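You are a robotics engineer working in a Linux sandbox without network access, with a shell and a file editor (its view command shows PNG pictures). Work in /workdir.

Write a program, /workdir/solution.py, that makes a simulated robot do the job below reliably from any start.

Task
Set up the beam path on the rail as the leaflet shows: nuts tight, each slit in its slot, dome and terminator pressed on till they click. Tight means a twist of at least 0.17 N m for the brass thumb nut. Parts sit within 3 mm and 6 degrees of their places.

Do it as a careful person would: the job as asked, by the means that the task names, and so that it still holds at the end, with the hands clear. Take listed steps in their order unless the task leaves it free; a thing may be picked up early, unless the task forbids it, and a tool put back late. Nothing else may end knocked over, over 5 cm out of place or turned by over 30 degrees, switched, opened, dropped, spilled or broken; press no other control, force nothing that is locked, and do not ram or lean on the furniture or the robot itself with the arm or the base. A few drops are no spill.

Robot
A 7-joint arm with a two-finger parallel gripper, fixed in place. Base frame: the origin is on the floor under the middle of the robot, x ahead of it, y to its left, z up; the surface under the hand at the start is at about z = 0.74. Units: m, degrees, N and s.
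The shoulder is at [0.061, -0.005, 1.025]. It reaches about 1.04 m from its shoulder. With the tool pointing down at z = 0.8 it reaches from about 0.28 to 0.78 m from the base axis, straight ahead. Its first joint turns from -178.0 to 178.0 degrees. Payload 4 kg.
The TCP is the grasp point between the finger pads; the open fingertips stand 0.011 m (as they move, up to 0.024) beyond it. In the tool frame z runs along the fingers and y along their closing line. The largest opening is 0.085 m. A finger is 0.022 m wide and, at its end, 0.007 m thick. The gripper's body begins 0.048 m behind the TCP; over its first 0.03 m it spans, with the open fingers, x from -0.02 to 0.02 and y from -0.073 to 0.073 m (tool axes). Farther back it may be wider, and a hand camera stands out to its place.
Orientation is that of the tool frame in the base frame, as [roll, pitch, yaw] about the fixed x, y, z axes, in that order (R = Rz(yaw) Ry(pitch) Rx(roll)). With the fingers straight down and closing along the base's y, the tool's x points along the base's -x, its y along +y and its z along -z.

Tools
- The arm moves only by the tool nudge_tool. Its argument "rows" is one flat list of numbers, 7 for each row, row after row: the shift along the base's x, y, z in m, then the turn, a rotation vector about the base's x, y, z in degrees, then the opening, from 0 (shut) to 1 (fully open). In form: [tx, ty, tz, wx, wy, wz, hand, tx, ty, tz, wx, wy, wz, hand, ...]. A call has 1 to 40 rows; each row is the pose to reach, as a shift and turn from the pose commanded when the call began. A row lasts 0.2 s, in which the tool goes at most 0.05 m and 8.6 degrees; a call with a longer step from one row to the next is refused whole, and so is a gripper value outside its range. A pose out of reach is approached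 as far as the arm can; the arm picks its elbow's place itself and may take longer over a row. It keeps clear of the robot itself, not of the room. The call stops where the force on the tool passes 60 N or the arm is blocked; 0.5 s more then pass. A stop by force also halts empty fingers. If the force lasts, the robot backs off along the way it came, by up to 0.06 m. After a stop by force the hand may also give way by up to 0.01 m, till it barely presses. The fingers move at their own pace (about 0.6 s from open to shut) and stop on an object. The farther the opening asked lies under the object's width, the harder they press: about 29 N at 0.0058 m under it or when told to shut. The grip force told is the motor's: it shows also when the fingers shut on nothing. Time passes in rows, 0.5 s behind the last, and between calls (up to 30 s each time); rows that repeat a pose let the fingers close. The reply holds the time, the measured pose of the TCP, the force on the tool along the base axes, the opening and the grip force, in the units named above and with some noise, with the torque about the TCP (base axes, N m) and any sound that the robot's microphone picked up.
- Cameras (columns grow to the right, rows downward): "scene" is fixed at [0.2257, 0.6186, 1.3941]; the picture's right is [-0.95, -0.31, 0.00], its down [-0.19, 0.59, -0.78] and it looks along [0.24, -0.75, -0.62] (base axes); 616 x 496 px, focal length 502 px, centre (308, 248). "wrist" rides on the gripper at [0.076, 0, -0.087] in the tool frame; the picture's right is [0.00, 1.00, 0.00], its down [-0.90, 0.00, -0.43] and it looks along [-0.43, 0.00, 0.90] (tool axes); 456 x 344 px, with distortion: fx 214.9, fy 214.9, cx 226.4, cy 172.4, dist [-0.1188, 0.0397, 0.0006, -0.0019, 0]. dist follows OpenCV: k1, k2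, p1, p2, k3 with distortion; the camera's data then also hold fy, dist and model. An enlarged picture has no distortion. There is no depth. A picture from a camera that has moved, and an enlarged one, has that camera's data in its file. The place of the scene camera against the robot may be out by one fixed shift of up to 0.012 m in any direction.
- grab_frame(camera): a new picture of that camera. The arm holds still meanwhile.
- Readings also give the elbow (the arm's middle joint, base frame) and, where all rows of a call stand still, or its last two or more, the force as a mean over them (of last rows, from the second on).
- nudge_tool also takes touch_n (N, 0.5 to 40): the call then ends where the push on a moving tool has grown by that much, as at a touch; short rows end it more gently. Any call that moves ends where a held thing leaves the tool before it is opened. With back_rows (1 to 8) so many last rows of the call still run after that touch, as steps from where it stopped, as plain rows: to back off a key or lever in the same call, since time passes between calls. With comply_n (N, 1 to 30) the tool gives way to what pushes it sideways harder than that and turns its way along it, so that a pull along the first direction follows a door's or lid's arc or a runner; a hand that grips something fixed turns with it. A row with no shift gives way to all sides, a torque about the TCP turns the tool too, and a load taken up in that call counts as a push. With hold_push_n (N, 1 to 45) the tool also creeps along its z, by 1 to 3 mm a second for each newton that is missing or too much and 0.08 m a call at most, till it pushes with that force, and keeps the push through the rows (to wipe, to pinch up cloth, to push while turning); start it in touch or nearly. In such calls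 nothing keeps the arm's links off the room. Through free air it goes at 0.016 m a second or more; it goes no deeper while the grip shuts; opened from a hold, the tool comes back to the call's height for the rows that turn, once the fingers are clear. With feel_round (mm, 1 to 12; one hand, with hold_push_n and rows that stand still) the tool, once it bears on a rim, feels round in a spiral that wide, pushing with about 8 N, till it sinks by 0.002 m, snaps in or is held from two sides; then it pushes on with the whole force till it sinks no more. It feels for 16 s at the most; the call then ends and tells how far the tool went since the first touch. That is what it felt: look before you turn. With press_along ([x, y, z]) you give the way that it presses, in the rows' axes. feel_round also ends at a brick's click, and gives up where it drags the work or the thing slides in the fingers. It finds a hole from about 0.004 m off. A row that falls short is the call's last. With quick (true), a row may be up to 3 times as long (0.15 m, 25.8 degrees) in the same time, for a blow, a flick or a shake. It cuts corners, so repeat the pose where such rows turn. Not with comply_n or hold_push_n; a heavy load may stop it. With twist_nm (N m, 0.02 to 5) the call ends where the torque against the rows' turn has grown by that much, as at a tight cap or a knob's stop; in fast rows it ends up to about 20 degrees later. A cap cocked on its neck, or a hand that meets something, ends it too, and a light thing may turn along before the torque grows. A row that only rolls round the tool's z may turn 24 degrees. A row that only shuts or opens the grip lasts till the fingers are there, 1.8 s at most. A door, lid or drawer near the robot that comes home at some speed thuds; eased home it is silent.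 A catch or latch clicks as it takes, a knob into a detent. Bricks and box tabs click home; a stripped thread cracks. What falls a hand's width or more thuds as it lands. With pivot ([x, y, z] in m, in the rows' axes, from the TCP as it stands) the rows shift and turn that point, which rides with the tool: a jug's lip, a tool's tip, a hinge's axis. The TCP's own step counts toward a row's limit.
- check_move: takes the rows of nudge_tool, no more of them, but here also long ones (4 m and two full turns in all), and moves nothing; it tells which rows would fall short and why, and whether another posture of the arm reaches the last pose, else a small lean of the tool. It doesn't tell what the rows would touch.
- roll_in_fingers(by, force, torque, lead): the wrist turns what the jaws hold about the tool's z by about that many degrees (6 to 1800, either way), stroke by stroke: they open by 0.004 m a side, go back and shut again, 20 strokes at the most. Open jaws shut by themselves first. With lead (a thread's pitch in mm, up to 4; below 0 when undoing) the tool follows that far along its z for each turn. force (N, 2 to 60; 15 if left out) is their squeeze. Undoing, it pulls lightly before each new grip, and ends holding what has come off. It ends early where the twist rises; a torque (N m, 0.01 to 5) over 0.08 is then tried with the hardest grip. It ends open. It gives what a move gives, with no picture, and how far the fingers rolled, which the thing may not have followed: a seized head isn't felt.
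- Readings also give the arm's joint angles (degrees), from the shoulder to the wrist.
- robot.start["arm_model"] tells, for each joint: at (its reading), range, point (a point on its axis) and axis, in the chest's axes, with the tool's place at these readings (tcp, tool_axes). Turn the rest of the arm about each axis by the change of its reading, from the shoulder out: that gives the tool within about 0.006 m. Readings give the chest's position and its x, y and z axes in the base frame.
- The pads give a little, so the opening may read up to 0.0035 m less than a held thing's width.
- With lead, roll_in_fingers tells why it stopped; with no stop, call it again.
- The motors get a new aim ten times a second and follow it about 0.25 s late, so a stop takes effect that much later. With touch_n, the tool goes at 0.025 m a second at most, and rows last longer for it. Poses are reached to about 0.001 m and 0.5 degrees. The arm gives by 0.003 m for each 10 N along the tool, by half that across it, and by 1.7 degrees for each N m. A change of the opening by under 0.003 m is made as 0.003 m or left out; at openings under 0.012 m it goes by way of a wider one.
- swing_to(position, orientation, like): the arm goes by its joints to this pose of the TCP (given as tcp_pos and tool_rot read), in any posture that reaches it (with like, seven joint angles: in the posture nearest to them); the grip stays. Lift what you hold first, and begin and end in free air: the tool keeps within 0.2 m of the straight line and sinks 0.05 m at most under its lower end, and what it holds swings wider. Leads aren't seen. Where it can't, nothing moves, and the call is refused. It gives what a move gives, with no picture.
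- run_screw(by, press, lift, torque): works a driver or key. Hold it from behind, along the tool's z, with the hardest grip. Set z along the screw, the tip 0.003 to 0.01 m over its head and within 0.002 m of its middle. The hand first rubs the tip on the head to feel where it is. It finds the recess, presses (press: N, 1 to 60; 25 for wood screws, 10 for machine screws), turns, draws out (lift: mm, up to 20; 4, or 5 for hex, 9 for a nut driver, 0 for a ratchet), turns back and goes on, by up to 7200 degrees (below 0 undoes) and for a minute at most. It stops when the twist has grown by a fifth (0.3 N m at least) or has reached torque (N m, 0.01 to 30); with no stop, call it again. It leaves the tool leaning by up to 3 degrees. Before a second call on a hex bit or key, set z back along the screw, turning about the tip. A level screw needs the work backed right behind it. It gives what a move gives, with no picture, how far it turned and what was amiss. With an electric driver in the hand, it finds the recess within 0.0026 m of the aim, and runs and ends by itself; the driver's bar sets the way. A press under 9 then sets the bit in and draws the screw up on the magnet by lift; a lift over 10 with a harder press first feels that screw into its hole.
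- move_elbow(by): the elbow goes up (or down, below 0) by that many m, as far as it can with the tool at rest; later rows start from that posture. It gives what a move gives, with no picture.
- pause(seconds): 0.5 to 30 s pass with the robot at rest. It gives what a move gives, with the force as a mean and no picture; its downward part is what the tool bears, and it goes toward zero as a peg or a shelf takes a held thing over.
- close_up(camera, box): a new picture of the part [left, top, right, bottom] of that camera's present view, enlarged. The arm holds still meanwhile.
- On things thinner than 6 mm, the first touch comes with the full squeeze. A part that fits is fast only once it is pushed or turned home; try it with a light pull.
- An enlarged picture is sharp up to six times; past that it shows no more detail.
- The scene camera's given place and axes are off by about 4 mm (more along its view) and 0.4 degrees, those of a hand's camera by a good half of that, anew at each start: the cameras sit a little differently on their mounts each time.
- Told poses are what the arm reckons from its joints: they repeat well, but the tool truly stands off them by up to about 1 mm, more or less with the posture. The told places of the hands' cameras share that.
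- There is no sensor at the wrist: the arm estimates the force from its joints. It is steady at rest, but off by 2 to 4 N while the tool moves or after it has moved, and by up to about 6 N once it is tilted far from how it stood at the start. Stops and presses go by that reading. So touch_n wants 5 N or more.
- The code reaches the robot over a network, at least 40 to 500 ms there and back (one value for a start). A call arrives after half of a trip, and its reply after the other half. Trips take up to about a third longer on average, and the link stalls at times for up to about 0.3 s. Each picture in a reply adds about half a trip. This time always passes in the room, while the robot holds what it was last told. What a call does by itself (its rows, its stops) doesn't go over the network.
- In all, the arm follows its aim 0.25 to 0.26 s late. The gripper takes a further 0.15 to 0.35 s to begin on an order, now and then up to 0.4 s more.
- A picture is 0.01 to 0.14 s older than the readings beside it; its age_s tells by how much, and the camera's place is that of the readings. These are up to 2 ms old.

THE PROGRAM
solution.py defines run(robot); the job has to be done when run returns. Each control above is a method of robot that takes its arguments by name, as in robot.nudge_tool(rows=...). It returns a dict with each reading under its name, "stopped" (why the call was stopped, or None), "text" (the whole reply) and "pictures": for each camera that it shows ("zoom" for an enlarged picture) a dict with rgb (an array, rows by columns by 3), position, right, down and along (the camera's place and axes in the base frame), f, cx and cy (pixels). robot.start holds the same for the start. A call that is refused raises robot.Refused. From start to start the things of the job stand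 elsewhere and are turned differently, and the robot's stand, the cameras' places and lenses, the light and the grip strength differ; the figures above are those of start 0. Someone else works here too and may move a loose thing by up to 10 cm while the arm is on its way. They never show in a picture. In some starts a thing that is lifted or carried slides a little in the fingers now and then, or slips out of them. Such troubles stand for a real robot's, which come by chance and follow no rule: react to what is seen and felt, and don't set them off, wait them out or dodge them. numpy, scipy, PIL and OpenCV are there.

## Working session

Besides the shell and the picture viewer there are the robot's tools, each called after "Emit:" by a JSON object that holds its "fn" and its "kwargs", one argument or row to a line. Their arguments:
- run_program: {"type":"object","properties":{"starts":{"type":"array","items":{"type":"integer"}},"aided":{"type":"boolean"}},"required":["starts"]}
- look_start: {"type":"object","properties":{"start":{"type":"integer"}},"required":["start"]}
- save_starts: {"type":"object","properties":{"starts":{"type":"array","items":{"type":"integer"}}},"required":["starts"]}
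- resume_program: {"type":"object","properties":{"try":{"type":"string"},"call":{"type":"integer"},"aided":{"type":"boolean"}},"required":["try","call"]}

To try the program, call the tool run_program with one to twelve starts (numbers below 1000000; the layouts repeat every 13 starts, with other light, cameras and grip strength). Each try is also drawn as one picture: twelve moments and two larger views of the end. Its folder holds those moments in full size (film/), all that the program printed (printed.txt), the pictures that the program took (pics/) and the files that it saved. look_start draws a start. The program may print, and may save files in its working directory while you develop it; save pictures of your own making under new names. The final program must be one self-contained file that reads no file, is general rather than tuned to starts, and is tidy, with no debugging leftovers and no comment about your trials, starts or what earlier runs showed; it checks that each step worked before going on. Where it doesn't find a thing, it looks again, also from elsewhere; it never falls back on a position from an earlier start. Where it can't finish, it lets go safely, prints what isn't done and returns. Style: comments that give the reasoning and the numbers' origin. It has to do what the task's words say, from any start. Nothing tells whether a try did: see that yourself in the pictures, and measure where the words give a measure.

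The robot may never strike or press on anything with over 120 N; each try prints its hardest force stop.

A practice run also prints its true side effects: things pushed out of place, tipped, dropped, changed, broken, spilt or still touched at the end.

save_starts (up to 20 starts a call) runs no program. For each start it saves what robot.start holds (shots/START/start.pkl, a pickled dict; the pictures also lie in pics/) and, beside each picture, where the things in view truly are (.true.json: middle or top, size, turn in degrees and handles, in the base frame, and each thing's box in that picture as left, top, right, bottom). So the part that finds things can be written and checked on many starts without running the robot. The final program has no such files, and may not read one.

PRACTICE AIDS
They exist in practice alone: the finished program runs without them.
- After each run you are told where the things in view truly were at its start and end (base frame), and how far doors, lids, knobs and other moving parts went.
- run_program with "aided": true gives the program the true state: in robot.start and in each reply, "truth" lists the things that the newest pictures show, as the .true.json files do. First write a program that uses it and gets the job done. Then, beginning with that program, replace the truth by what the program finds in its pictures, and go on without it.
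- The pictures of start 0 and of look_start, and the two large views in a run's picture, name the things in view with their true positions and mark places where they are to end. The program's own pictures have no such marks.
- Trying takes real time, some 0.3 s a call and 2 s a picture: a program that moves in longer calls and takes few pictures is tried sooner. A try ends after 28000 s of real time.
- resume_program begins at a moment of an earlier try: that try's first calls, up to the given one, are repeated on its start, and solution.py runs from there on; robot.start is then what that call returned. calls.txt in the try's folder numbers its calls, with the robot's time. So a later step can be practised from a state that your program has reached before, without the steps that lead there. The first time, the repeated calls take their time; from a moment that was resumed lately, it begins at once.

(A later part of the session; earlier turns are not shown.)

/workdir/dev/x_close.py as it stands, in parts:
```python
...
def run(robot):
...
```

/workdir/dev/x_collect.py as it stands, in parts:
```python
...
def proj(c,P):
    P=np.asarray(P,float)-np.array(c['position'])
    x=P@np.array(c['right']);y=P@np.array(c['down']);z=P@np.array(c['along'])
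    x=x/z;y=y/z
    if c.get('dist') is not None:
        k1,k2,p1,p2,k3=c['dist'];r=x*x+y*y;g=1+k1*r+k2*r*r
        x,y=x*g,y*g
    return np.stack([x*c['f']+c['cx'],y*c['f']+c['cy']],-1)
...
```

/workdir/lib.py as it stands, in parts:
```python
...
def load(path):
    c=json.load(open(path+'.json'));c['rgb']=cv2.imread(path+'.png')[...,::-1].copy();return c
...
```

```bash
mkdir -p /workdir/dev/src; cd /workdir/dev/src; cat > a_geom.py <<'E'
import itertools
import math

import cv2
import numpy as np
from scipy import ndimage
from scipy.spatial import ConvexHull
from scipy.spatial.transform import Rotation

MM = 0.001
UP = np.array([0.0, 0.0, 1.0])


# ------------------------------------------------------------------ poses (4 x 4, metres)

def unit(v):
    return v / (np.linalg.norm(v, axis=-1, keepdims=True) + 1e-12)


def turn(axis, degrees):
    return Rotation.from_rotvec(np.radians(degrees) * unit(np.asarray(axis, float))).as_matrix()


def pose(position=(0, 0, 0), rotation=None):
    T = np.eye(4)
    T[:3, 3] = position
    if rotation is not None:
        T[:3, :3] = rotation
    return T


def flat_pose(x, y, z, yaw=0.0):
    return pose((x, y, z), turn(UP, yaw))


def inverse(T):
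    return pose(-T[:3, :3].T @ T[:3, 3], T[:3, :3].T)


def apply(T, points):
    return np.asarray(points) @ T[:3, :3].T + T[:3, 3]


def shifted(T, by):
    return pose(T[:3, 3] + by, T[:3, :3])


def from_twist(t):
    return pose(t[:3], Rotation.from_rotvec(t[3:]).as_matrix())


def to_twist(T):
    return np.r_[T[:3, 3], Rotation.from_matrix(T[:3, :3]).as_rotvec()]


def angle_between(a, b):
    return np.degrees(np.arccos(np.clip(np.sum(unit(a) * unit(b), -1), -1, 1)))


def rotation_between(a, b):
    """The shortest rotation that takes direction a to direction b."""
    axis = np.cross(a, b)
    if np.linalg.norm(axis) < 1e-9:
        axis = np.cross(a, [0.6, 0.8, 0.01])
    return turn(axis, angle_between(a, b))


def heading(v):
    return np.degrees(np.arctan2(v[..., 1], v[..., 0]))


def wrapped(degrees):
    return (degrees + 180.0) % 360.0 - 180.0


# ------------------------------------------------------------------ solid models (drawn in mm)

def block(x0, x1, y0, y1, z0, z1, radius=0.0):
    """Corners of a box whose edges may be rounded."""
    points = []
    for sign in itertools.product((-1, 1), repeat=3):
        corner = np.where(np.array(sign) < 0, (x0, y0, z0), (x1, y1, z1)) - radius * np.array(sign)
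        ways = list(itertools.product((0, 1), repeat=3))[1:] if radius else [(1, 1, 1)]
        points += [corner + radius * unit(np.multiply(way, sign) * 1.0) for way in ways]
    return np.array(points)


def circle(radius, z, x=0.0, y=0.0, sides=24):
    a = np.arange(sides) * 2 * np.pi / sides
    return np.c_[x + radius * np.cos(a), y + radius * np.sin(a), np.full(sides, float(z))]


def turned(profile, x=0.0, y=0.0, sides=24):
    """Corners of an upright lathe-turned solid; profile lists (radius, height)."""
    return np.vstack([circle(r, z, x, y, sides) for r, z in profile])


def oblong(x, y, half_x, half_y, z):
    return np.array([[x + i * half_x, y + j * half_y, z] for i, j in ((-1, -1), (1, -1), (1, 1), (-1, 1))])


def mouth(rim, throat):
    """Lines of a chamfered opening in a top face: its rim, and the throat under the chamfer."""
    return [(rim, UP, 0.0), (throat, None, rim[0, 2] - throat[0, 2])]


class Shape:
    """A rigid thing made of convex solids (colour, corners) and of lines drawn on them.

    It keeps what the fits need: face planes for hiding, samples along all edges with the
    normals of the two faces that meet there, and coloured samples of the surface.
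    A line is (corners, normal of its face or None for a chamfer's throat, depth under the surface).
    """

    def __init__(self, solids, lines=(), spacing=1.5, round_about_z=False):
        self.round = round_about_z
        self.spacing = spacing * MM
        self.hulls, self.boxes, edges, skin = [], [], [], []
        for colour, corners in solids:
            corners = np.asarray(corners, float) * MM
            hull = ConvexHull(corners)
            self.hulls.append(np.unique(hull.equations.round(7), axis=0))
            self.boxes.append((corners.min(0), corners.max(0)))
            for face, others in enumerate(hull.neighbors):
                for k, other in enumerate(others):
                    n1, n2 = hull.equations[face, :3], hull.equations[other, :3]
                    if other > face and n1 @ n2 < 0.9999:
                        a, b = corners[np.delete(hull.simplices[face], k)]
                        edges.append((a, b, n1, n2, n1 @ n2 < 0.85, 0.0))
            skin += [(p, n, colour) for p, n in self._surface(corners, hull)]
        for corners, normal, depth in lines:
            corners = np.asarray(corners, float) * MM
            for a, b in zip(corners, np.roll(corners, -1, 0)):
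                n = unit(unit(np.cross(UP, b - a)) + UP) if normal is None else np.asarray(normal, float)
                edges.append((a, b, n, n, True, depth * MM))
        rows = []
        for a, b, n1, n2, crease, depth in edges:
            length = np.linalg.norm(b - a)
            count = max(1, round(length / self.spacing))
            for s in (np.arange(count) + 0.5) / count:
                rows.append(np.r_[a + s * (b - a), (b - a) / length, n1, n2, crease, depth, length / count / MM])
        rows = np.array(rows)
        self.points, self.tangents, self.n1, self.n2 = (rows[:, i:i + 3] for i in (0, 3, 6, 9))
        self.crease, self.depth, self.length = rows[:, 12] > 0, rows[:, 13], rows[:, 14]
        self.planes = np.vstack(self.hulls)
        self.first_plane = np.cumsum([0] + [len(h) for h in self.hulls[:-1]])
        self.corners = np.vstack([np.asarray(c, float) for _, c in solids]) * MM
        self.solids = [(colour, np.asarray(c, float) * MM) for colour, c in solids]
        self.centre = (self.corners.min(0) + self.corners.max(0)) / 2
        self.radius = np.linalg.norm(self.corners - self.centre, axis=1).max()
        points, normals = np.array([s[0] for s in skin]), np.array([s[1] for s in skin])
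        outer = self.distance(points + 0.3 * MM * normals) > 0
        self.skin, self.skin_normals = points[outer], normals[outer]
        self.skin_colours = np.array([s[2] for s in skin])[outer]

    def _surface(self, corners, hull):
        """Evenly spread (point, normal) pairs on a hull, from a low-discrepancy sequence."""
        a, b, c = (corners[hull.simplices[:, i]] for i in range(3))
        area = np.cumsum(np.linalg.norm(np.cross(b - a, c - a), axis=1) / 2)
        count = int(np.clip(area[-1] / (2 * self.spacing) ** 2, 8, 400))
        k = np.arange(count) + 0.5
        face = np.searchsorted(area, k / count * area[-1])
        u, v = np.sqrt(k * 0.7548777 % 1)[:, None], (k * 0.5698403 % 1)[:, None]
        return zip(a[face] * (1 - u) + b[face] * u * (1 - v) + c[face] * u * v, hull.equations[face, :3])

    def distance(self, points):
        """Signed distance to the nearest face plane: exact over faces, a little short at corners."""
        return np.maximum.reduceat(points @ self.planes[:, :3].T + self.planes[:, 3], self.first_plane, 1).min(1)

    def hides(self, points, eye, slack=0.2 * MM):
        """Which sight lines from the points to the eye (both in this frame) pass through a solid."""
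        ray = eye - points
        to_centre = self.centre - points
        along = np.clip(np.sum(to_centre * ray, 1) / np.sum(ray * ray, 1), 0, 1)
        near = np.linalg.norm(to_centre - along[:, None] * ray, axis=1) < self.radius - min(slack, 0)
        hidden = np.zeros(len(points), bool)
        if near.any():
            outside = points[near] @ self.planes[:, :3].T + self.planes[:, 3] + slack
            rate = ray[near] @ self.planes[:, :3].T
            t = -outside / np.where(np.abs(rate) < 1e-12, 1e-12, rate)
            enter = np.maximum.reduceat(np.where(rate <= -1e-12, t, 0), self.first_plane, 1)
            leave = np.minimum.reduceat(np.where(rate > -1e-12, t, 1), self.first_plane, 1)
            hidden[near] = (np.maximum(enter, 0) < np.minimum(leave, 1)).any(1)
        return hidden

    def visible_edges(self, eye):
        """Indices of the edge samples that show from the eye, and which of them lie on an outline."""
        ray = unit(eye - self.points)
        f1, f2 = np.sum(ray * self.n1, 1), np.sum(ray * self.n2, 1)
        outline = f1 * f2 < 0
        index = np.flatnonzero(outline | (self.crease & (np.minimum(f1, f2) > 0.12)))
        index = index[~self.hides(self.points[index] + self.depth[index, None] * UP, eye)]
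        return index, outline[index]


class Thing:
    """A shape at a pose."""

    def __init__(self, name, shape, T):
        self.name, self.shape, self.T = name, shape, T

    @property
    def centre(self):
        return apply(self.T, self.shape.centre)

    def at(self, T):
        return Thing(self.name, self.shape, T)

    def local(self, points):
        return (np.asarray(points) - self.T[:3, 3]) @ self.T[:3, :3]

    def distance(self, points):
        return self.shape.distance(self.local(points))

    def hides(self, points, eye, slack=0.2 * MM):
        return self.shape.hides(self.local(points), self.local(eye), slack)


def hidden_by(things, points, eye, slack=-0.3 * MM):
    hidden = np.zeros(len(points), bool)
    for thing in things:
        hidden |= thing.hides(points, eye, slack)
    return hidden

E
cat > c_view.py <<'E'

# ------------------------------------------------------------------ pictures and edge fitting

class Mount:
    """How a camera truly sits against its told pose (a correction in the camera's own frame)."""

    def __init__(self, metres, degrees):
        self.error = np.eye(4)
        self.spread = np.r_[[metres] * 3, [np.radians(degrees)] * 3]


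class View:
    """One picture as a pinhole image, with the things that ride in front of the lens."""

    def __init__(self, picture, mount, hand=(), station=None):
        self.mount, self.hand, self.station = mount, list(hand), station
        self.told = pose(picture["position"], np.c_[picture["right"], picture["down"], picture["along"]])
        # The told centre counts from the picture's corner; OpenCV counts from the first pixel's middle.
        self.f, self.c = float(picture["f"]), np.array([picture["cx"], picture["cy"]]) - 0.5
        self.rgb = np.ascontiguousarray(picture["rgb"])
        self.size = np.array(self.rgb.shape[1::-1])
        self.dist = picture.get("dist")
        if self.dist is not None:
            K = np.array([[self.f, 0, self.c[0]], [0, picture.get("fy", self.f), self.c[1]], [0, 0, 1]])
            self.rgb = cv2.undistort(self.rgb, K, np.asarray(self.dist, float))
        self._gradient = None

    @property
    def T(self):
        return self.told @ self.mount.error

    @property
    def eye(self):
        return self.T[:3, 3]

    def project(self, points):
        T = self.T
        q = (np.asarray(points) - T[:3, 3]) @ T[:3, :3]
        return q[..., :2] / np.maximum(q[..., 2:], 1e-3) * self.f + self.c

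    def rays(self, pixels):
        xy = (np.asarray(pixels, float) - self.c) / self.f
        return unit(np.concatenate([xy, np.ones(xy.shape[:-1] + (1,))], -1)) @ self.T[:3, :3].T

    def on_level(self, pixels, z):
        rays = self.rays(pixels)
        return self.eye + rays * (z - self.eye[2]) / np.minimum(rays[..., 2:], -1e-3)

    def inside(self, pixels, border=2):
        return np.all((pixels >= border) & (pixels <= self.size - 1 - border), -1)

    def pixel_size(self, point):
        return abs((point - self.eye) @ self.T[:3, 2]) / self.f

    def shows(self, point, border=0.0):
        point = np.asarray(point)
        return bool(self.inside(self.project(point), border / self.pixel_size(point))
                    and not hidden_by(self.hand, point[None], self.eye)[0])

    @property
    def gradient(self):
        if self._gradient is None:
            smooth = cv2.GaussianBlur(self.rgb.astype(np.float32), (0, 0), 0.8)
            self._gradient = [cv2.Sobel(smooth, cv2.CV_32F, *d, scale=0.125) for d in ((1, 0), (0, 1))]
        return self._gradient

    def edge_strength(self, pixels, normals):
        """Colour change across a line at these pixels, less the change along it (levels a pixel)."""
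        gx, gy = (sample(g, pixels) for g in self.gradient)
        nx, ny = normals[..., :1], normals[..., 1:]
        across, along = gx * nx + gy * ny, gy * nx - gx * ny
        return np.sqrt(np.maximum(np.mean(across * across - along * along, -1), 0))


def sample(image, pixels):
    """Bilinear samples of an image at pixel positions of any array shape."""
    flat = np.asarray(pixels, np.float32).reshape(-1, 2)
    rows = -(-len(flat) // 256)
    padded = np.zeros((max(rows, 1) * 256, 2), np.float32)
    padded[:len(flat)] = flat
    values = cv2.remap(image, padded.reshape(-1, 256, 2), None, cv2.INTER_LINEAR, borderMode=cv2.BORDER_REPLICATE)
    return values.reshape((-1,) + image.shape[2:])[:len(flat)].reshape(np.shape(pixels)[:-1] + image.shape[2:])


def saturate(strength):
    """0 to 1: an edge of 3 levels a pixel stands clear of the cameras' grain (about 1)."""
    return strength ** 2 / (strength ** 2 + 9.0)


class Trace:
    """The edges of a thing that one view shows, and where the picture has them."""

    def __init__(self, thing, view, others=(), most=500):
        self.thing, self.view, shape = thing, view, thing.shape
        self.index = np.zeros(0, int)
        if not view.inside(view.project(thing.centre), -shape.radius / view.pixel_size(thing.centre)):
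            return
        index, _ = shape.visible_edges(thing.local(view.eye))
        points = apply(thing.T, shape.points[index])
        seen = view.inside(view.project(points), 4)
        index, points = index[seen], points[seen]
        stride = max(1, len(index) // most)
        index, points = index[::stride], points[::stride]
        hidden = hidden_by(others, points, view.eye, 0.4 * MM) | hidden_by(view.hand, points, view.eye)
        self.index = index[~hidden]
        self.stride = stride

    def place(self):
        shape, T = self.thing.shape, self.thing.T
        self.points = apply(T, shape.points[self.index])
        self.pixels = self.view.project(self.points)
        step = self.view.project(self.points + 1e-4 * shape.tangents[self.index] @ T[:3, :3].T) - self.pixels
        self.scale = self.view.pixel_size(self.points.mean(0))
        self.normals = unit(step[:, ::-1] * [1, -1])
        # An edge counts by the length (mm) that it has in the picture, so one seen end-on hardly counts.
        self.length = shape.length[self.index] * self.stride * np.linalg.norm(step, axis=1) * self.scale / 1e-4

    def measure(self, reach):
        """Offsets (pixels) to the likeliest edge within reach (m) of each sample, and their weights."""
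        self.place()
        reach = max(reach / self.scale, 1.3)
        steps = np.arange(-math.ceil(2 * reach) - 1, math.ceil(2 * reach) + 2.0)
        line = self.pixels[:, None] + steps[:, None] * self.normals[:, None]
        g = self.view.edge_strength(line, self.normals[:, None]) * self.view.inside(line, 1)
        left, mid, right = g[:, :-2], g[:, 1:-1], g[:, 2:]
        peak = (mid > left) & (mid >= right)
        offset = steps[1:-1] + np.clip(0.5 * (left - right) / np.minimum(left - 2 * mid + right, -1e-6), -0.5, 0.5)
        nearness = np.exp(-0.5 * (offset / reach) ** 2)
        best = np.argmax(peak * saturate(mid) * (mid + 1) ** 0.3 * nearness, 1)
        rows = np.arange(len(best))
        self.offset = offset[rows, best]
        self.found = (peak * saturate(mid) * nearness)[rows, best]
        self.reach = reach


def traces_of(thing, views, others=(), most=500):
    others = [o for o in others if o is not thing]
    return [t for t in (Trace(thing, view, others, most) for view in views) if len(t.index) >= 6]


def edge_support(thing, views, others=(), reach=0.35 * MM):
    """The share of the thing's expected edges that the pictures do show, and their length in mm."""
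    found = total = 0.0
    for trace in traces_of(thing, views, others):
        trace.measure(reach)
        found, total = found + trace.found @ trace.length, total + trace.length.sum()
    return found / max(total, 1e-9), total


def spread(shift_mm, turn_degrees):
    """Standard deviations of a pose along and about its own x, y and z."""
    return np.r_[np.broadcast_to(shift_mm, 3) * MM, np.radians(np.broadcast_to(turn_degrees, 3))]


def fit(things, views, reaches, spreads, others=(), priors=None, mounts=(), most=500):
    """Move things (and camera mounts) till their edges lie on the pictures' edges.

    Robust Gauss-Newton, two steps for each search reach (mm). Each pose is held to its prior by
    its spread. The arm's told pose errs by some tenths of a millimetre with the posture, so every
    station that pictures were taken from may shift by that much as well.
    """
    priors = priors or [thing.T.copy() for thing in things]
    stations = list(dict.fromkeys(view.station for view in views))
    first_mount, first_station = 6 * len(things), 6 * (len(things) + len(mounts))
    size = first_station + 3 * len(stations)
    stiffness = np.concatenate(list(spreads) + [m.spread for m in mounts] + [[0.4 * MM] * 3] * len(stations)) ** -2.0
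    for reach in reaches:
        traces = [(k, trace) for k, thing in enumerate(things)
                  for trace in traces_of(thing, views, list(others) + list(things), most)]
        for _ in range(2):
            away = [to_twist(inverse(prior) @ thing.T) for prior, thing in zip(priors, things)]
            away = np.concatenate(away + [to_twist(m.error) for m in mounts] + [np.zeros(3 * len(stations))])
            H, b = np.diag(stiffness), -stiffness * away
            for k, trace in traces:
                trace.measure(reach * MM)
                view, T = trace.view, trace.view.T
                q = (trace.points - T[:3, 3]) @ T[:3, :3]
                n = trace.normals
                in_camera = np.c_[n, -np.sum(n * q[:, :2], 1) / q[:, 2]] * (view.f / q[:, 2:])
                in_base = in_camera @ T[:3, :3].T
                in_thing = in_base @ things[k].T[:3, :3]
                J = np.zeros((len(q), size))
                J[:, 6 * k:6 * k + 6] = np.c_[in_thing, np.cross(things[k].shape.points[trace.index], in_thing)]
                if view.mount in mounts:
                    i = first_mount + 6 * list(mounts).index(view.mount)
                    J[:, i:i + 6] = -np.c_[in_camera, np.cross(q, in_camera)]
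                i = first_station + 3 * stations.index(view.station)
                J[:, i:i + 3] = -in_base
                # Errors of neighbouring samples go together: each 4 mm of edge counts as one reading.
                weight = trace.found * trace.length / 4.0 / (0.6 * trace.reach) ** 2
                H += J.T @ (J * weight[:, None])
                b += J.T @ (weight * trace.offset)
            step = np.linalg.solve(H, b)
            for k, thing in enumerate(things):
                thing.T = thing.T @ from_twist(step[6 * k:6 * k + 6])
            for k, mount in enumerate(mounts):
                mount.error = mount.error @ from_twist(step[first_mount + 6 * k:first_mount + 6 * k + 6])
    return np.sqrt(np.diag(np.linalg.inv(H)))[:first_mount].reshape(-1, 6)

E
cd /workdir/dev; cat > pm.py <<'E'
# parametric models for dimension fitting (dev only)
import sys,json,os,glob
exec(open('/workdir/dev/src/a_geom.py').read());exec(open('/workdir/dev/src/c_view.py').read())
P=dict(fw=13,f0=-70,f1=40,fh=10,h0=-56,h1=30,hr0=3.6,hr1=3.6,
 bx=47.5,by=21,bz=48,s0=-32.5,s1=-7.5,s2=15.5,s3=38.5,sw=10.5,sn=4.2,sl=16.8,ch=1.6,
 sf1=58,dr=23.5,dz0=18,dz1=29,dri=20,dch=1.5,dfl=21,ky=48,kw=9,kz=28,ki=7,kch=1.5,
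 ex0=-20,ex1=19,ey=22,ez=60,er=2.5,nr=8.5,nz=70,ni=6,nch=1.2,finx=25,finy=19,finz=56,nx=0,
 rl=217.5,ry0=-78,ry1=47,rh=15,u0=-101,u1=-5,u2=91,u3=177,sr=3,sh=23,pr=3,ph=17,
 tx0=-217,tx1=-172,ty=30,tz=64,tr=4,lx=-192,lr=8.5,lz=71,br=4,bh=81,
 cw=5,cz=50,bl=-62,bt=1.5,bz0=34,bz1=50,c0=0)
def foot(p,y1=None,c='metal'):
    return [(c,block(-p['fw'],p['fw'],p['f0'],y1 or p['f1'],0,p['fh']))],[(circle(p['hr0'],p['fh'],0,p['h0'],12),UP,0),(circle(p['hr1'],p['fh'],0,p['h1'],12),UP,0)]
def holder(p,sg):
    s,l=foot(p);s.append(('metal',block(-p['bx'],p['bx'],-p['by'],p['by'],p['fh'],p['bz'])))
    for i in range(4):
        x=sg*p['s%d'%i];w=p['sn'] if i else p['sw'];c=p['ch']
        l+=mouth(oblong(x,0,w,p['sl'],p['bz']),oblong(x,0,w-c,p['sl']-c,p['bz']-c))
    return Shape(s,l,3)
def stage(p):
    s,l=foot(p,p['sf1']);c=p['dch'];k=p['kw'];z=p['kz']
    s+=[('metal',turned([(p['dr'],p['dz0']),(p['dr'],p['dz1'])],sides=32)),('metal',block(-k,k,p['ky']-k,p['ky']+k,p['fh'],z))]
    l+=mouth(circle(p['dri'],p['dz1'],sides=32),circle(p['dri']-c,p['dz1']-c,sides=32))+mouth(oblong(0,p['ky'],p['ki'],p['ki'],z),oblong(0,p['ky'],p['ki']-p['kch'],p['ki']-p['kch'],z-p['kch']))
    return Shape(s,l,3)
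def detector(p):
    s,l=foot(p);c=p['nch']
    s+=[('dark',block(p['ex0'],p['ex1'],-p['ey'],p['ey'],p['fh'],p['ez'],p['er'])),('metal',turned([(p['nr'],p['ez']),(p['nr'],p['nz'])],p['nx'])),('metal',block(p['ex1'],p['finx'],-p['finy'],p['finy'],16,p['finz']))]
    l+=mouth(circle(p['ni'],p['nz'],p['nx']),circle(p['ni']-c,p['nz']-c,p['nx']))
    return Shape(s,l,3)
def rail(p):
    s=[('dark',block(-p['rl'],p['rl'],p['ry0'],p['ry1'],-p['rh'],0)),('cream',block(p['tx0'],p['tx1'],-p['ty'],p['ty'],-4,p['tz'],p['tr'])),
       ('dark',turned([(p['lr'],p['tz']),(p['lr'],p['lz'])],p['lx'],0,16)),('white',turned([(p['br'],p['lz']),(p['br'],p['bh']-3),(1.5,p['bh'])],p['lx'],0,12))]
    for i in range(4):
        s+=[('metal',turned([(p['sr'],0),(p['sr'],p['sh']-0.8),(p['sr']-0.8,p['sh'])],p['u%d'%i],p['h0'],12)),('metal',turned([(p['pr'],0),(p['pr'],p['ph']-2.5),(p['pr']-1.4,p['ph'])],p['u%d'%i],p['h1'],12))]
    return Shape(s,[],4)
def screen(p):
    w=p['cw'];return Shape([('dark',block(-w,w,-w,w,p['c0'],p['cz'],0.8)),('brass',block(-p['bt'],p['bt'],p['bl'],-w,p['bz0'],p['bz1']))],[],2)
MAKE=dict(silver=lambda p:holder(p,1),teal=lambda p:holder(p,-1),stage=stage,detector=detector,rail=rail,screen=screen)
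FING=Shape([('dark',block(-13,13,s*42.5,s*62,-45,12) if s>0 else block(-13,13,s*62,s*42.5,-45,12)) for s in (1,-1)]+[('dark',block(-20,20,-73,73,-78,-30))],spacing=20)
CAM=pose([0.0757,0,-0.0872],np.array([[0,1,0],[-0.903,0,-0.4297],[-0.4297,0,0.903]]).T)
def loadpic(f):
    c=json.load(open(f[:-4]+'.json'));c['rgb']=cv2.imread(f)[...,::-1];return c
def loadviews(run,mount,sel=None,kind='zoom'):
    out=[]
    for f in sorted(glob.glob(f'/workdir/runs/{run}/pics/*_{kind}.png')):
        n=int(os.path.basename(f)[:3]);c=loadpic(f)
        if c['position'][2]>1.35 or (sel is not None and n not in sel): continue
        v=View(c,mount,station=tuple(np.round(c['position'],2)));v.hand=[Thing('hand',FING,v.told@inverse(CAM))];v.name=f'{run[:3]}/{n}';out.append(v)
    return out
def overlay(v,things,others=(),sc=1):
    im=cv2.resize(v.rgb[...,::-1],None,fx=sc,fy=sc,interpolation=cv2.INTER_CUBIC)
    for t in things:
        for tr in traces_of(t,[v],list(others)+list(things),3000):
            tr.measure(0.35*MM)
            for q,f in zip(tr.pixels,tr.found): cv2.circle(im,tuple(np.round(((q+0.5)*sc-0.5)*16).astype(int)),14,(0,255,0) if f>0.4 else (0,0,255),-1,cv2.LINE_AA,4)
    cv2.putText(im,getattr(v,'name',''),(3,12),0,0.4,(0,255,255),1);return im
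def sheet(ims,cols,out='/workdir/pics/m.png'):
    h=max(i.shape[0] for i in ims);w=max(i.shape[1] for i in ims);M=np.zeros((-(-len(ims)//cols)*h,cols*w,3),np.uint8)
    for k,i in enumerate(ims): M[k//cols*h:k//cols*h+i.shape[0],k%cols*w:k%cols*w+i.shape[1]]=i
    cv2.imwrite(out,M)
from scipy.spatial import cKDTree
def fitdims(P,MAKE,things,viewsof,keys,reach,spreads,mounts,sig=2.0,kind=lambda t:t.name):
    """one joint GN step on dims+poses+mounts+stations"""
    kinds=set(kind(t) for t in things);shapes={k:MAKE[k](P) for k in kinds};D={}
    for t in things: t.shape=shapes[kind(t)]
    for k in kinds:
        class Rec(dict):
            used=set()
            def __getitem__(s,x): s.used.add(x);return dict.__getitem__(s,x)
        r=Rec(P);r.used=set();MAKE[k](r);S=shapes[k]
        feat=lambda S:np.c_[S.points,(S.n1+S.n2)*0.01,np.abs(S.tangents)*0.01]
        for key in keys:
            if key in r.used:
                S2=MAKE[k]({**P,key:P[key]+0.01});d=S2.points[cKDTree(feat(S2)).query(feat(S))[1]]-S.points
                d-=np.sum(d*S.tangents,1,keepdims=True)*S.tangents;d/=0.01;d[np.linalg.norm(d,axis=1)>3*MM]=0;D[k,key]=d
    st=list({(id(v.mount),v.station) for t in things for v in viewsof(t)});a=len(keys);m0=a+6*len(things);s0=m0+6*len(mounts);N=s0+3*len(st)
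    stiff=np.concatenate([[sig]*a]+list(spreads)+[m.spread for m in mounts]+[[0.3*MM]*3]*len(st))**-2.;H=np.diag(stiff);b=np.zeros(N)
    for k,m in enumerate(mounts): b[m0+6*k:m0+6*k+6]=-to_twist(m.error)/m.spread**2
    for k,t in enumerate(things):
        for tr in traces_of(t,viewsof(t),[o for o in things if viewsof(o) is viewsof(t)],1500):
            tr.measure(reach*MM);v=tr.view;T=v.T;q=(tr.points-T[:3,3])@T[:3,:3];n=tr.normals
            ic=np.c_[n,-np.sum(n*q[:,:2],1)/q[:,2]]*(v.f/q[:,2:]);ib=ic@T[:3,:3].T;it=ib@t.T[:3,:3];J=np.zeros((len(q),N))
            for j,key in enumerate(keys):
                if (kind(t),key) in D: J[:,j]=np.sum(it*D[kind(t),key][tr.index],1)
            J[:,a+6*k:a+6*k+6]=np.c_[it,np.cross(t.shape.points[tr.index],it)]
            i=m0+6*mounts.index(v.mount);J[:,i:i+6]=-np.c_[ic,np.cross(q,ic)]
            i=s0+3*st.index((id(v.mount),v.station));J[:,i:i+3]=-ib
            w=tr.found*tr.length/4/(0.6*tr.reach)**2;H+=J.T@(J*w[:,None]);b+=J.T@(w*tr.offset)
    x=np.linalg.solve(H,b)
    for j,key in enumerate(keys): P[key]=float(P[key]+x[j])
    for k,t in enumerate(things): t.T=t.T@from_twist(x[a+6*k:a+6*k+6])
    for k,m in enumerate(mounts): m.error=m.error@from_twist(x[m0+6*k:m0+6*k+6])
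    shapes={k:MAKE[k](P) for k in kinds}
    for t in things: t.shape=shapes[kind(t)]
    return dict(zip(keys,np.sqrt(np.diag(np.linalg.inv(H)))[:a])),x[s0:].reshape(-1,3)
E
cat > t1.py <<'E'
from pm import *
import pickle,time
np.set_printoptions(precision=2,suppress=True)
m=Mount(2.3*MM,0.25)
V=loadviews('004_start0',m,range(0,54))+loadviews('007_start0',m,range(0,21))
def at(n,x,y,z,yaw,oy): return Thing(n,MAKE[n](P),flat_pose(x,y,z,yaw)@pose((0,oy*MM,0)))
th=[at('silver',.43,.26,.748,-90,15),at('teal',.58,.26,.748,-90,15),at('stage',.439,.157,.748,-90,6),at('detector',.58,.159,.748,-90,15),at('rail',.577,-.126,.755,-94,15.5),at('screen',.523,.208,.75,-90,28.5)]
sp=[spread((3,3,.001),(.001,.001,2))]*4+[spread((3,3,1),(.001,.001,2)),spread(3,3)]
t=time.time();fit(th,V,[3,2,1.5,1],sp,mounts=[m]);print(time.time()-t,to_twist(m.error)*[1e3,1e3,1e3,57,57,57])
keys=[k for k in P if k not in('h0','c0','rl','cz')]
for r in (1.5,1.5,1.2,1,1,.8,.8,.6,.6,.5,.5,.4,.4,.3,.3):
    sd,stn=fitdims(P,MAKE,th,lambda t:V,keys,r,sp,[m])
print({k:round(v,1) for k,v in P.items()});print(to_twist(m.error)*[1e3,1e3,1e3,57,57,57]);print(stn.T*1000)
for t in th: print(t.name,t.centre*1000,heading(t.T[:3,0]),t.T[2,3],edge_support(t,V,th))
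pickle.dump((P,[t.T for t in th],m.error),open('t1.pkl','wb'))
sheet([overlay(v,th) for v in V if v.name in '004/3 004/12 004/20 004/14 004/15 004/21 004/36 004/45 004/53 007/6 007/16 007/18'.split()],4)
E
time python t1.py
```

```text
2.270251750946045 [ 1.63 -2.   -1.22 -0.17  0.07  0.12]
{'fw': 12.9, 'f0': -70.0, 'f1': 39.8, 'fh': 7.5, 'h0': -56, 'h1': 31.1, 'hr0': 2.0, 'hr1': 3.6, 'bx': 47.9, 'by': 21.9, 'bz': 47.5, 's0': -33.5, 's1': -8.5, 's2': 15.0, 's3': 38.6, 'sw': 9.8, 'sn': 3.7, 'sl': 16.8, 'ch': 1.2, 'sf1': 57.8, 'dr': 23.6, 'dz0': 19.3, 'dz1': 28.9, 'dri': 20.1, 'dch': 1.5, 'dfl': 21.0, 'ky': 48.1, 'kw': 8.8, 'kz': 26.9, 'ki': 6.8, 'kch': 0.8, 'ex0': -20.4, 'ex1': 19.7, 'ey': 23.1, 'ez': 61.8, 'er': 3.2, 'nr': 7.9, 'nz': 69.6, 'ni': 5.4, 'nch': 1.0, 'finx': 25.8, 'finy': 19.9, 'finz': 57.3, 'nx': -0.3, 'rl': 217.5, 'ry0': -79.3, 'ry1': 44.8, 'rh': 15.8, 'u0': -102.8, 'u1': -5.2, 'u2': 92.0, 'u3': 184.1, 'sr': 1.9, 'sh': 19.1, 'pr': 3.0, 'ph': 10.2, 'tx0': -214.2, 'tx1': -173.5, 'ty': 28.0, 'tz': 66.9, 'tr': -1.3, 'lx': -193.5, 'lr': 10.2, 'lz': 72.9, 'br': 4.1, 'bh': 85.3, 'cw': 5.0, 'cz': 50, 'bl': -61.8, 'bt': 1.4, 'bz0': 33.3, 'bz1': 48.8, 'c0': 0}
[ 2.02 -1.34 -2.74  0.11 -0.02  0.01]
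[[ 0.05 -0.05 -0.05 -0.02  0.   -0.42  0.1   0.06  0.09  0.09  0.13  0.02]
 [ 0.26 -0.2  -0.06  0.05  0.19 -0.29 -0.32  0.14  0.15  0.04  0.15 -0.11]
 [-0.22 -0.58 -0.45  0.22 -0.27  0.42  0.36  0.13  0.17  0.29  0.17 -0.23]]
silver [429.27 260.11 771.73] -90.11779471596712 0.7480009291436285 (np.float64(0.699996861402911), np.float64(5751.188449849293))
teal [579.3  259.88 771.73] -89.99898593524122 0.7479985350099466 (np.float64(0.6923141180899447), np.float64(6025.956412418131))
stage [438.1  156.9  762.45] -89.95176752387255 0.7480008842302687 (np.float64(0.6914166427273083), np.float64(5880.553227005165))
detector [579.25 155.94 782.8 ] -90.04068982124203 0.7479996426187081 (np.float64(0.599702561370547), np.float64(5267.5899927345845))
rail [ 576.43 -126.59  794.04] -93.73022101229026 0.7593167075415259 (np.float64(0.6511557994968479), np.float64(7259.1842745362765))
screen [522.15 207.85 773.89] -89.96711929986569 0.7497241145509802 (np.float64(0.631342030095646), np.float64(3925.560090708324))
real	0m50.995s
user	1m17.610s
sys	0m1.482s
```

View /workdir/pics/m.png

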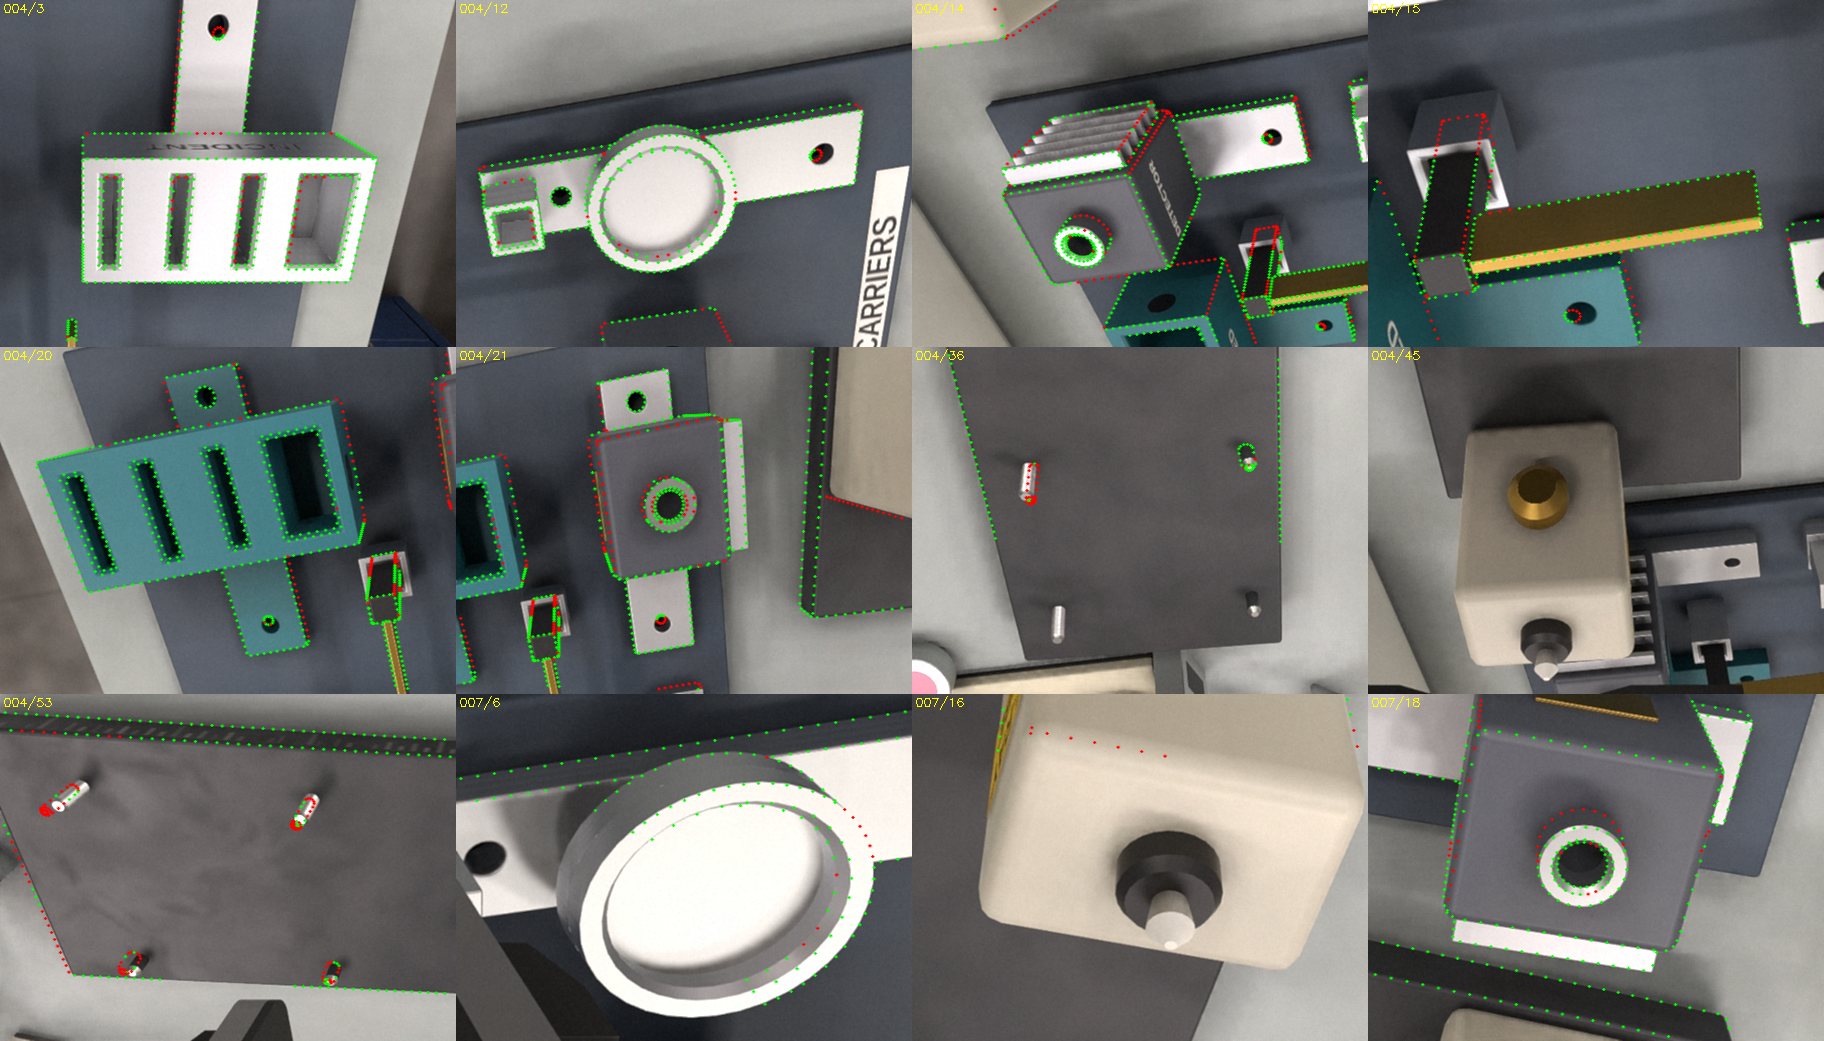

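```bash
cd /workdir/dev; export OMP_NUM_THREADS=1 OPENBLAS_NUM_THREADS=1; python - <<'E'
import re
s=open('src/c_view.py').read()
s=s.replace("""        if not view.inside(view.project(thing.centre), -shape.radius / view.pixel_size(thing.centre)):
            return
""","""        if not view.may_show(thing):
            return
""")
s=s.replace("""    def shows(self, point""","""    def may_show(self, thing):
        middle, corner = self.rays([self.size / 2, (0, 0)])
        to_thing = thing.centre - self.eye
        half_width = np.degrees(np.arcsin(min(1.0, thing.shape.radius / np.linalg.norm(to_thing))))
        return half_width >= 90 or angle_between(middle, to_thing) < half_width + 1.2 * angle_between(middle, corner)

    def shows(self, point""")
open('src/c_view.py','w').write(s)
s=open('pm.py').read()
s=s.replace("block(-20,20,-73,73,-78,-30)","block(-20,20,-45,45,-78,-48)")
open('pm.py','w').write(s)
E
cat > t1b.py <<'E'
from pm import *
import pickle,time
np.set_printoptions(precision=2,suppress=True)
m=Mount(2.3*MM,0.25)
P,Ts,m.error=pickle.load(open('t1.pkl','rb'))
V=loadviews('004_start0',m,range(0,54))+loadviews('007_start0',m,range(0,21))
P.update(h0=-57.5,hr0=3.6,fh=8,rh=20,sr=3,sh=16,ph=10,u0=-101,u1=-5,u2=91.5,u3=177,tx0=-213,tx1=-168,ty=29,tz=60,tr=4,lx=-190,lr=8.5,lz=67,bh=77,br=4,ry0=-80,ry1=45,bz=48,nz=70,kz=28,dz1=29)
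th=[Thing(n,MAKE[n](P),T) for n,T in zip('silver teal stage detector rail screen'.split(),Ts)]
th[4].T[2,3]=0.76
sp=[spread((3,3,.001),(.001,.001,2))]*4+[spread((3,3,.001),(.001,.001,2)),spread(3,3)]
keys=[k for k in P if k not in('c0','rl','cz','dfl','sr','tr')]
for r in (1.5,1.5,1.2,1,1,.8,.8,.6,.6,.5,.5,.4,.4,.3,.3):
    sd,stn=fitdims(P,MAKE,th,lambda t:V,keys,r,sp,[m])
print({k:round(v,1) for k,v in P.items()});print(to_twist(m.error)*[1e3,1e3,1e3,57,57,57]);print(stn.T*1000)
for t in th: print(t.name,t.centre*1000,heading(t.T[:3,0]),t.T[2,3],np.round(edge_support(t,V,th),2))
pickle.dump((P,[t.T for t in th],m.error),open('t1b.pkl','wb'))
sheet([overlay(v,th) for v in V if v.name in '004/12 004/36 004/45 004/53 007/6 007/16 004/51 004/46'.split()],4)
E
time python t1b.py
```

```text
{'fw': 12.7, 'f0': -70.4, 'f1': 40.0, 'fh': 7.7, 'h0': -58.5, 'h1': 31.0, 'hr0': 3.8, 'hr1': 3.6, 'bx': 47.9, 'by': 22.0, 'bz': 47.5, 's0': -33.6, 's1': -8.6, 's2': 14.8, 's3': 38.5, 'sw': 9.4, 'sn': 3.6, 'sl': 16.9, 'ch': 1.1, 'sf1': 57.0, 'dr': 23.7, 'dz0': 19.8, 'dz1': 29.4, 'dri': 20.1, 'dch': 1.5, 'dfl': 21.0, 'ky': 48.2, 'kw': 8.9, 'kz': 27.2, 'ki': 6.8, 'kch': 0.1, 'ex0': -20.6, 'ex1': 20.0, 'ey': 23.1, 'ez': 61.9, 'er': 3.0, 'nr': 7.8, 'nz': 70.0, 'ni': 5.5, 'nch': 0.9, 'finx': 25.7, 'finy': 20.0, 'finz': 58.0, 'nx': -0.4, 'rl': 217.5, 'ry0': -80.1, 'ry1': 44.4, 'rh': 16.3, 'u0': -103.6, 'u1': -5.9, 'u2': 91.7, 'u3': 181.8, 'sr': 3, 'sh': 16.0, 'pr': 3.0, 'ph': 9.9, 'tx0': -215.6, 'tx1': -167.7, 'ty': 30.2, 'tz': 65.7, 'tr': 4, 'lx': -190.2, 'lr': 7.7, 'lz': 70.2, 'br': 6.0, 'bh': 78.1, 'cw': 5.1, 'cz': 50, 'bl': -62.2, 'bt': 1.2, 'bz0': 32.5, 'bz1': 49.1, 'c0': 0}
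[ 2.11 -1.56 -4.15  0.05 -0.03  0.04]
[[-0.08 -0.01  0.11 -0.08 -0.03  0.09  0.    0.2  -0.16 -0.22  0.12  0.07]
 [-0.18 -0.33  0.03  0.34 -0.42  0.17  0.38 -0.01  0.32 -0.46 -0.1   0.26]
 [-0.52 -0.22  0.21 -0.07  0.1  -0.13  0.19  0.14  0.28  0.23 -0.09 -0.12]]
silver [428.7  261.43 771.76] -90.04631768959241 0.7480008436564788 [   0.44 5803.18]
teal [579.66 260.52 771.76] -90.03217196468975 0.7479974229927412 [   0.59 6583.85]
stage [437.14 157.08 762.7 ] -89.89150994238364 0.7480020132124503 [   0.58 6032.53]
detector [579.49 156.09 782.98] -90.06583707830143 0.7480005814227471 [   0.52 6052.78]
rail [ 576.41 -126.99  790.89] -93.76902060668287 0.759999105583198 [   0.61 9245.21]
screen [522.19 209.2  774.12] -89.8826881702894 0.7500251182196426 [   0.48 4269.92]
real	0m48.591s
user	0m47.228s
sys	0m1.244s
```

View /workdir/pics/m.png

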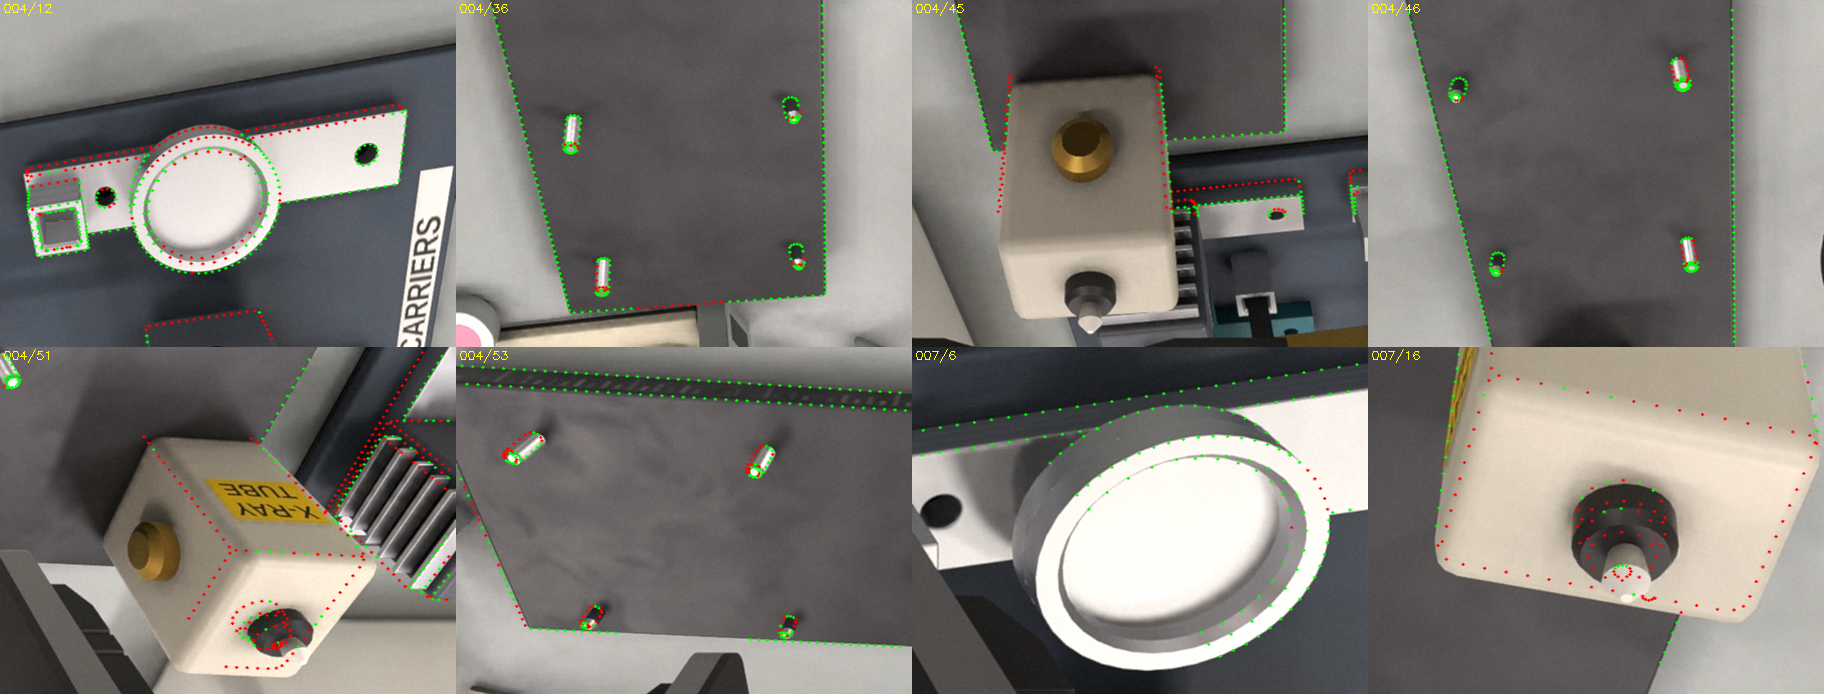

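```bash
cd /workdir/dev; export OMP_NUM_THREADS=1 OPENBLAS_NUM_THREADS=1; python - <<'E'
s=open('pm.py').read()
s=s.replace("""block(-13,13,s*42.5,s*62,-45,12) if s>0 else block(-13,13,s*62,s*42.5,-45,12)) for s in (1,-1)]+[('dark',block(-20,20,-45,45,-78,-48))]""","""block(-12,12,42,52,-30,11)*[1,s,1]) for s in (1,-1)]+[('dark',block(-14,14,40,70,-60,-12)*[1,s,1]) for s in (1,-1)]+[('dark',block(-15,15,-45,45,-90,-62))]""")
open('pm.py','w').write(s)
E
cat > t1c.py <<'E'
from pm import *
import pickle,time
np.set_printoptions(precision=2,suppress=True)
m=Mount(2.3*MM,0.25)
P,Ts,m.error=pickle.load(open('t1.pkl','rb'))
V=loadviews('004_start0',m,range(0,54))+loadviews('007_start0',m,range(0,21))
P.update(h0=-58.5,hr0=3.8,fh=8,rh=16,sr=3,sh=16,ph=10,u0=-103,u1=-5.5,u2=91.5,u3=182,tx0=-215,tx1=-168,ty=30,tz=66,tr=4,lx=-192,lr=8.5,lz=73,bh=81,br=4,ry0=-80,ry1=45,bz=48,nz=70,kz=27.5,dz1=29,kch=1.2)
th=[Thing(n,MAKE[n](P),T) for n,T in zip('silver teal stage detector rail screen'.split(),Ts)]
rl=th.pop(4)
sp=[spread((3,3,.001),(.001,.001,2))]*4+[spread(3,3)]
keys=[k for k in P if k not in('c0','rl','cz','dfl','sr','tr','bz','nz')]
for r in (1,.8,.6,.6,.5,.5,.4,.4,.3,.3,.3):
    sd,stn=fitdims(P,MAKE,th,lambda t:V,keys,r,sp,[m])
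print({k:round(v,1) for k,v in P.items()});print(to_twist(m.error)*[1e3,1e3,1e3,57,57,57]);print(stn.T*1000)
for t in th: print(t.name,t.centre*1000,heading(t.T[:3,0]),t.T[2,3],np.round(edge_support(t,V,th),2))
pickle.dump((P,[t.T for t in th],m.error),open('t1c.pkl','wb'))
N={v.name:v for v in V}
def tri(*a):
    A=np.zeros((3,3));b=np.zeros(3)
    for n,u,v in a:
        d=N[n].rays([u%456,v%347]);M=np.eye(3)-np.outer(d,d);A+=M;b+=M@N[n].eye
    return Thing('',None,flat_pose(.5764,-.127,.74,-93.75)).local(np.linalg.solve(A,b))*1000
print('corner',tri(('004/36',825,294),('004/53',528,627)),'stud3',tri(('004/36',602,291),('004/53',514,458)),'stud2',tri(('004/36',571,149),('004/53',756,473)),'pin3',tri(('004/36',798,265),('004/53',592,623)))
print('bulb',tri(('004/45',1090,331),('004/51',303,660),('007/16',1627,598)),'snout',tri(('004/45',1080,139),('004/51',141,552)))
E
time python t1c.py
```

```text
{'fw': 12.9, 'f0': -70.3, 'f1': 39.9, 'fh': 7.8, 'h0': -58.4, 'h1': 31.1, 'hr0': 3.8, 'hr1': 3.7, 'bx': 48.1, 'by': 22.0, 'bz': 48, 's0': -33.7, 's1': -8.5, 's2': 15.1, 's3': 38.8, 'sw': 9.9, 'sn': 3.7, 'sl': 16.9, 'ch': 1.2, 'sf1': 56.9, 'dr': 23.7, 'dz0': 19.8, 'dz1': 29.4, 'dri': 20.1, 'dch': 1.5, 'dfl': 21.0, 'ky': 48.2, 'kw': 8.8, 'kz': 27.2, 'ki': 6.9, 'kch': 0.8, 'ex0': -20.5, 'ex1': 19.9, 'ey': 23.1, 'ez': 62.0, 'er': 2.9, 'nr': 7.9, 'nz': 70, 'ni': 5.4, 'nch': 0.9, 'finx': 25.8, 'finy': 19.9, 'finz': 58.0, 'nx': -0.4, 'rl': 217.5, 'ry0': -80.0, 'ry1': 45.0, 'rh': 16.0, 'u0': -103.0, 'u1': -5.5, 'u2': 91.5, 'u3': 182.0, 'sr': 3, 'sh': 16.0, 'pr': 3.0, 'ph': 10.0, 'tx0': -215.0, 'tx1': -168.0, 'ty': 30.0, 'tz': 66.0, 'tr': 4, 'lx': -192.0, 'lr': 8.5, 'lz': 73.0, 'br': 4.0, 'bh': 81.0, 'cw': 5.1, 'cz': 50, 'bl': -62.1, 'bt': 1.3, 'bz0': 32.8, 'bz1': 48.7, 'c0': 0}
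[ 2.26 -1.25 -4.19  0.1  -0.07  0.03]
[[-0.02  0.   -0.17  0.08 -0.08 -0.08 -0.    0.15  0.08 -0.05  0.1  -0.  ]
 [ 0.32  0.   -0.53 -0.14  0.24 -0.18  0.25 -0.09  0.27 -0.28 -0.17  0.32]
 [-0.19  0.    0.11  0.29 -0.28 -0.2   0.1   0.12  0.19  0.05 -0.33  0.16]]
silver [428.87 260.54 772.  ] -90.14537371725856 0.7480012966305284 [   0.64 5879.75]
teal [579.5  260.15 772.  ] -90.01993232214411 0.7479960734381073 [   0.66 6769.99]
stage [437.19 156.97 762.69] -89.89992115194015 0.748002008294748 [   0.61 6070.27]
detector [579.44 155.97 783.  ] -90.05927245725375 0.7480006001752117 [   0.51 7073.47]
screen [522.14 208.11 774.54] -89.88741701014298 0.7503870133462855 [   0.53 4456.44]
corner [217.05  62.04  19.7 ] stud3 [180.59 -40.44  36.01] stud2 [ 90.74 -40.25  36.78] pin3 [178.75  48.    30.38]
bulb [-193.72   17.49  105.39] snout [-163.73   18.48   55.43]
real	0m18.498s
user	0m18.364s
sys	0m0.120s
```

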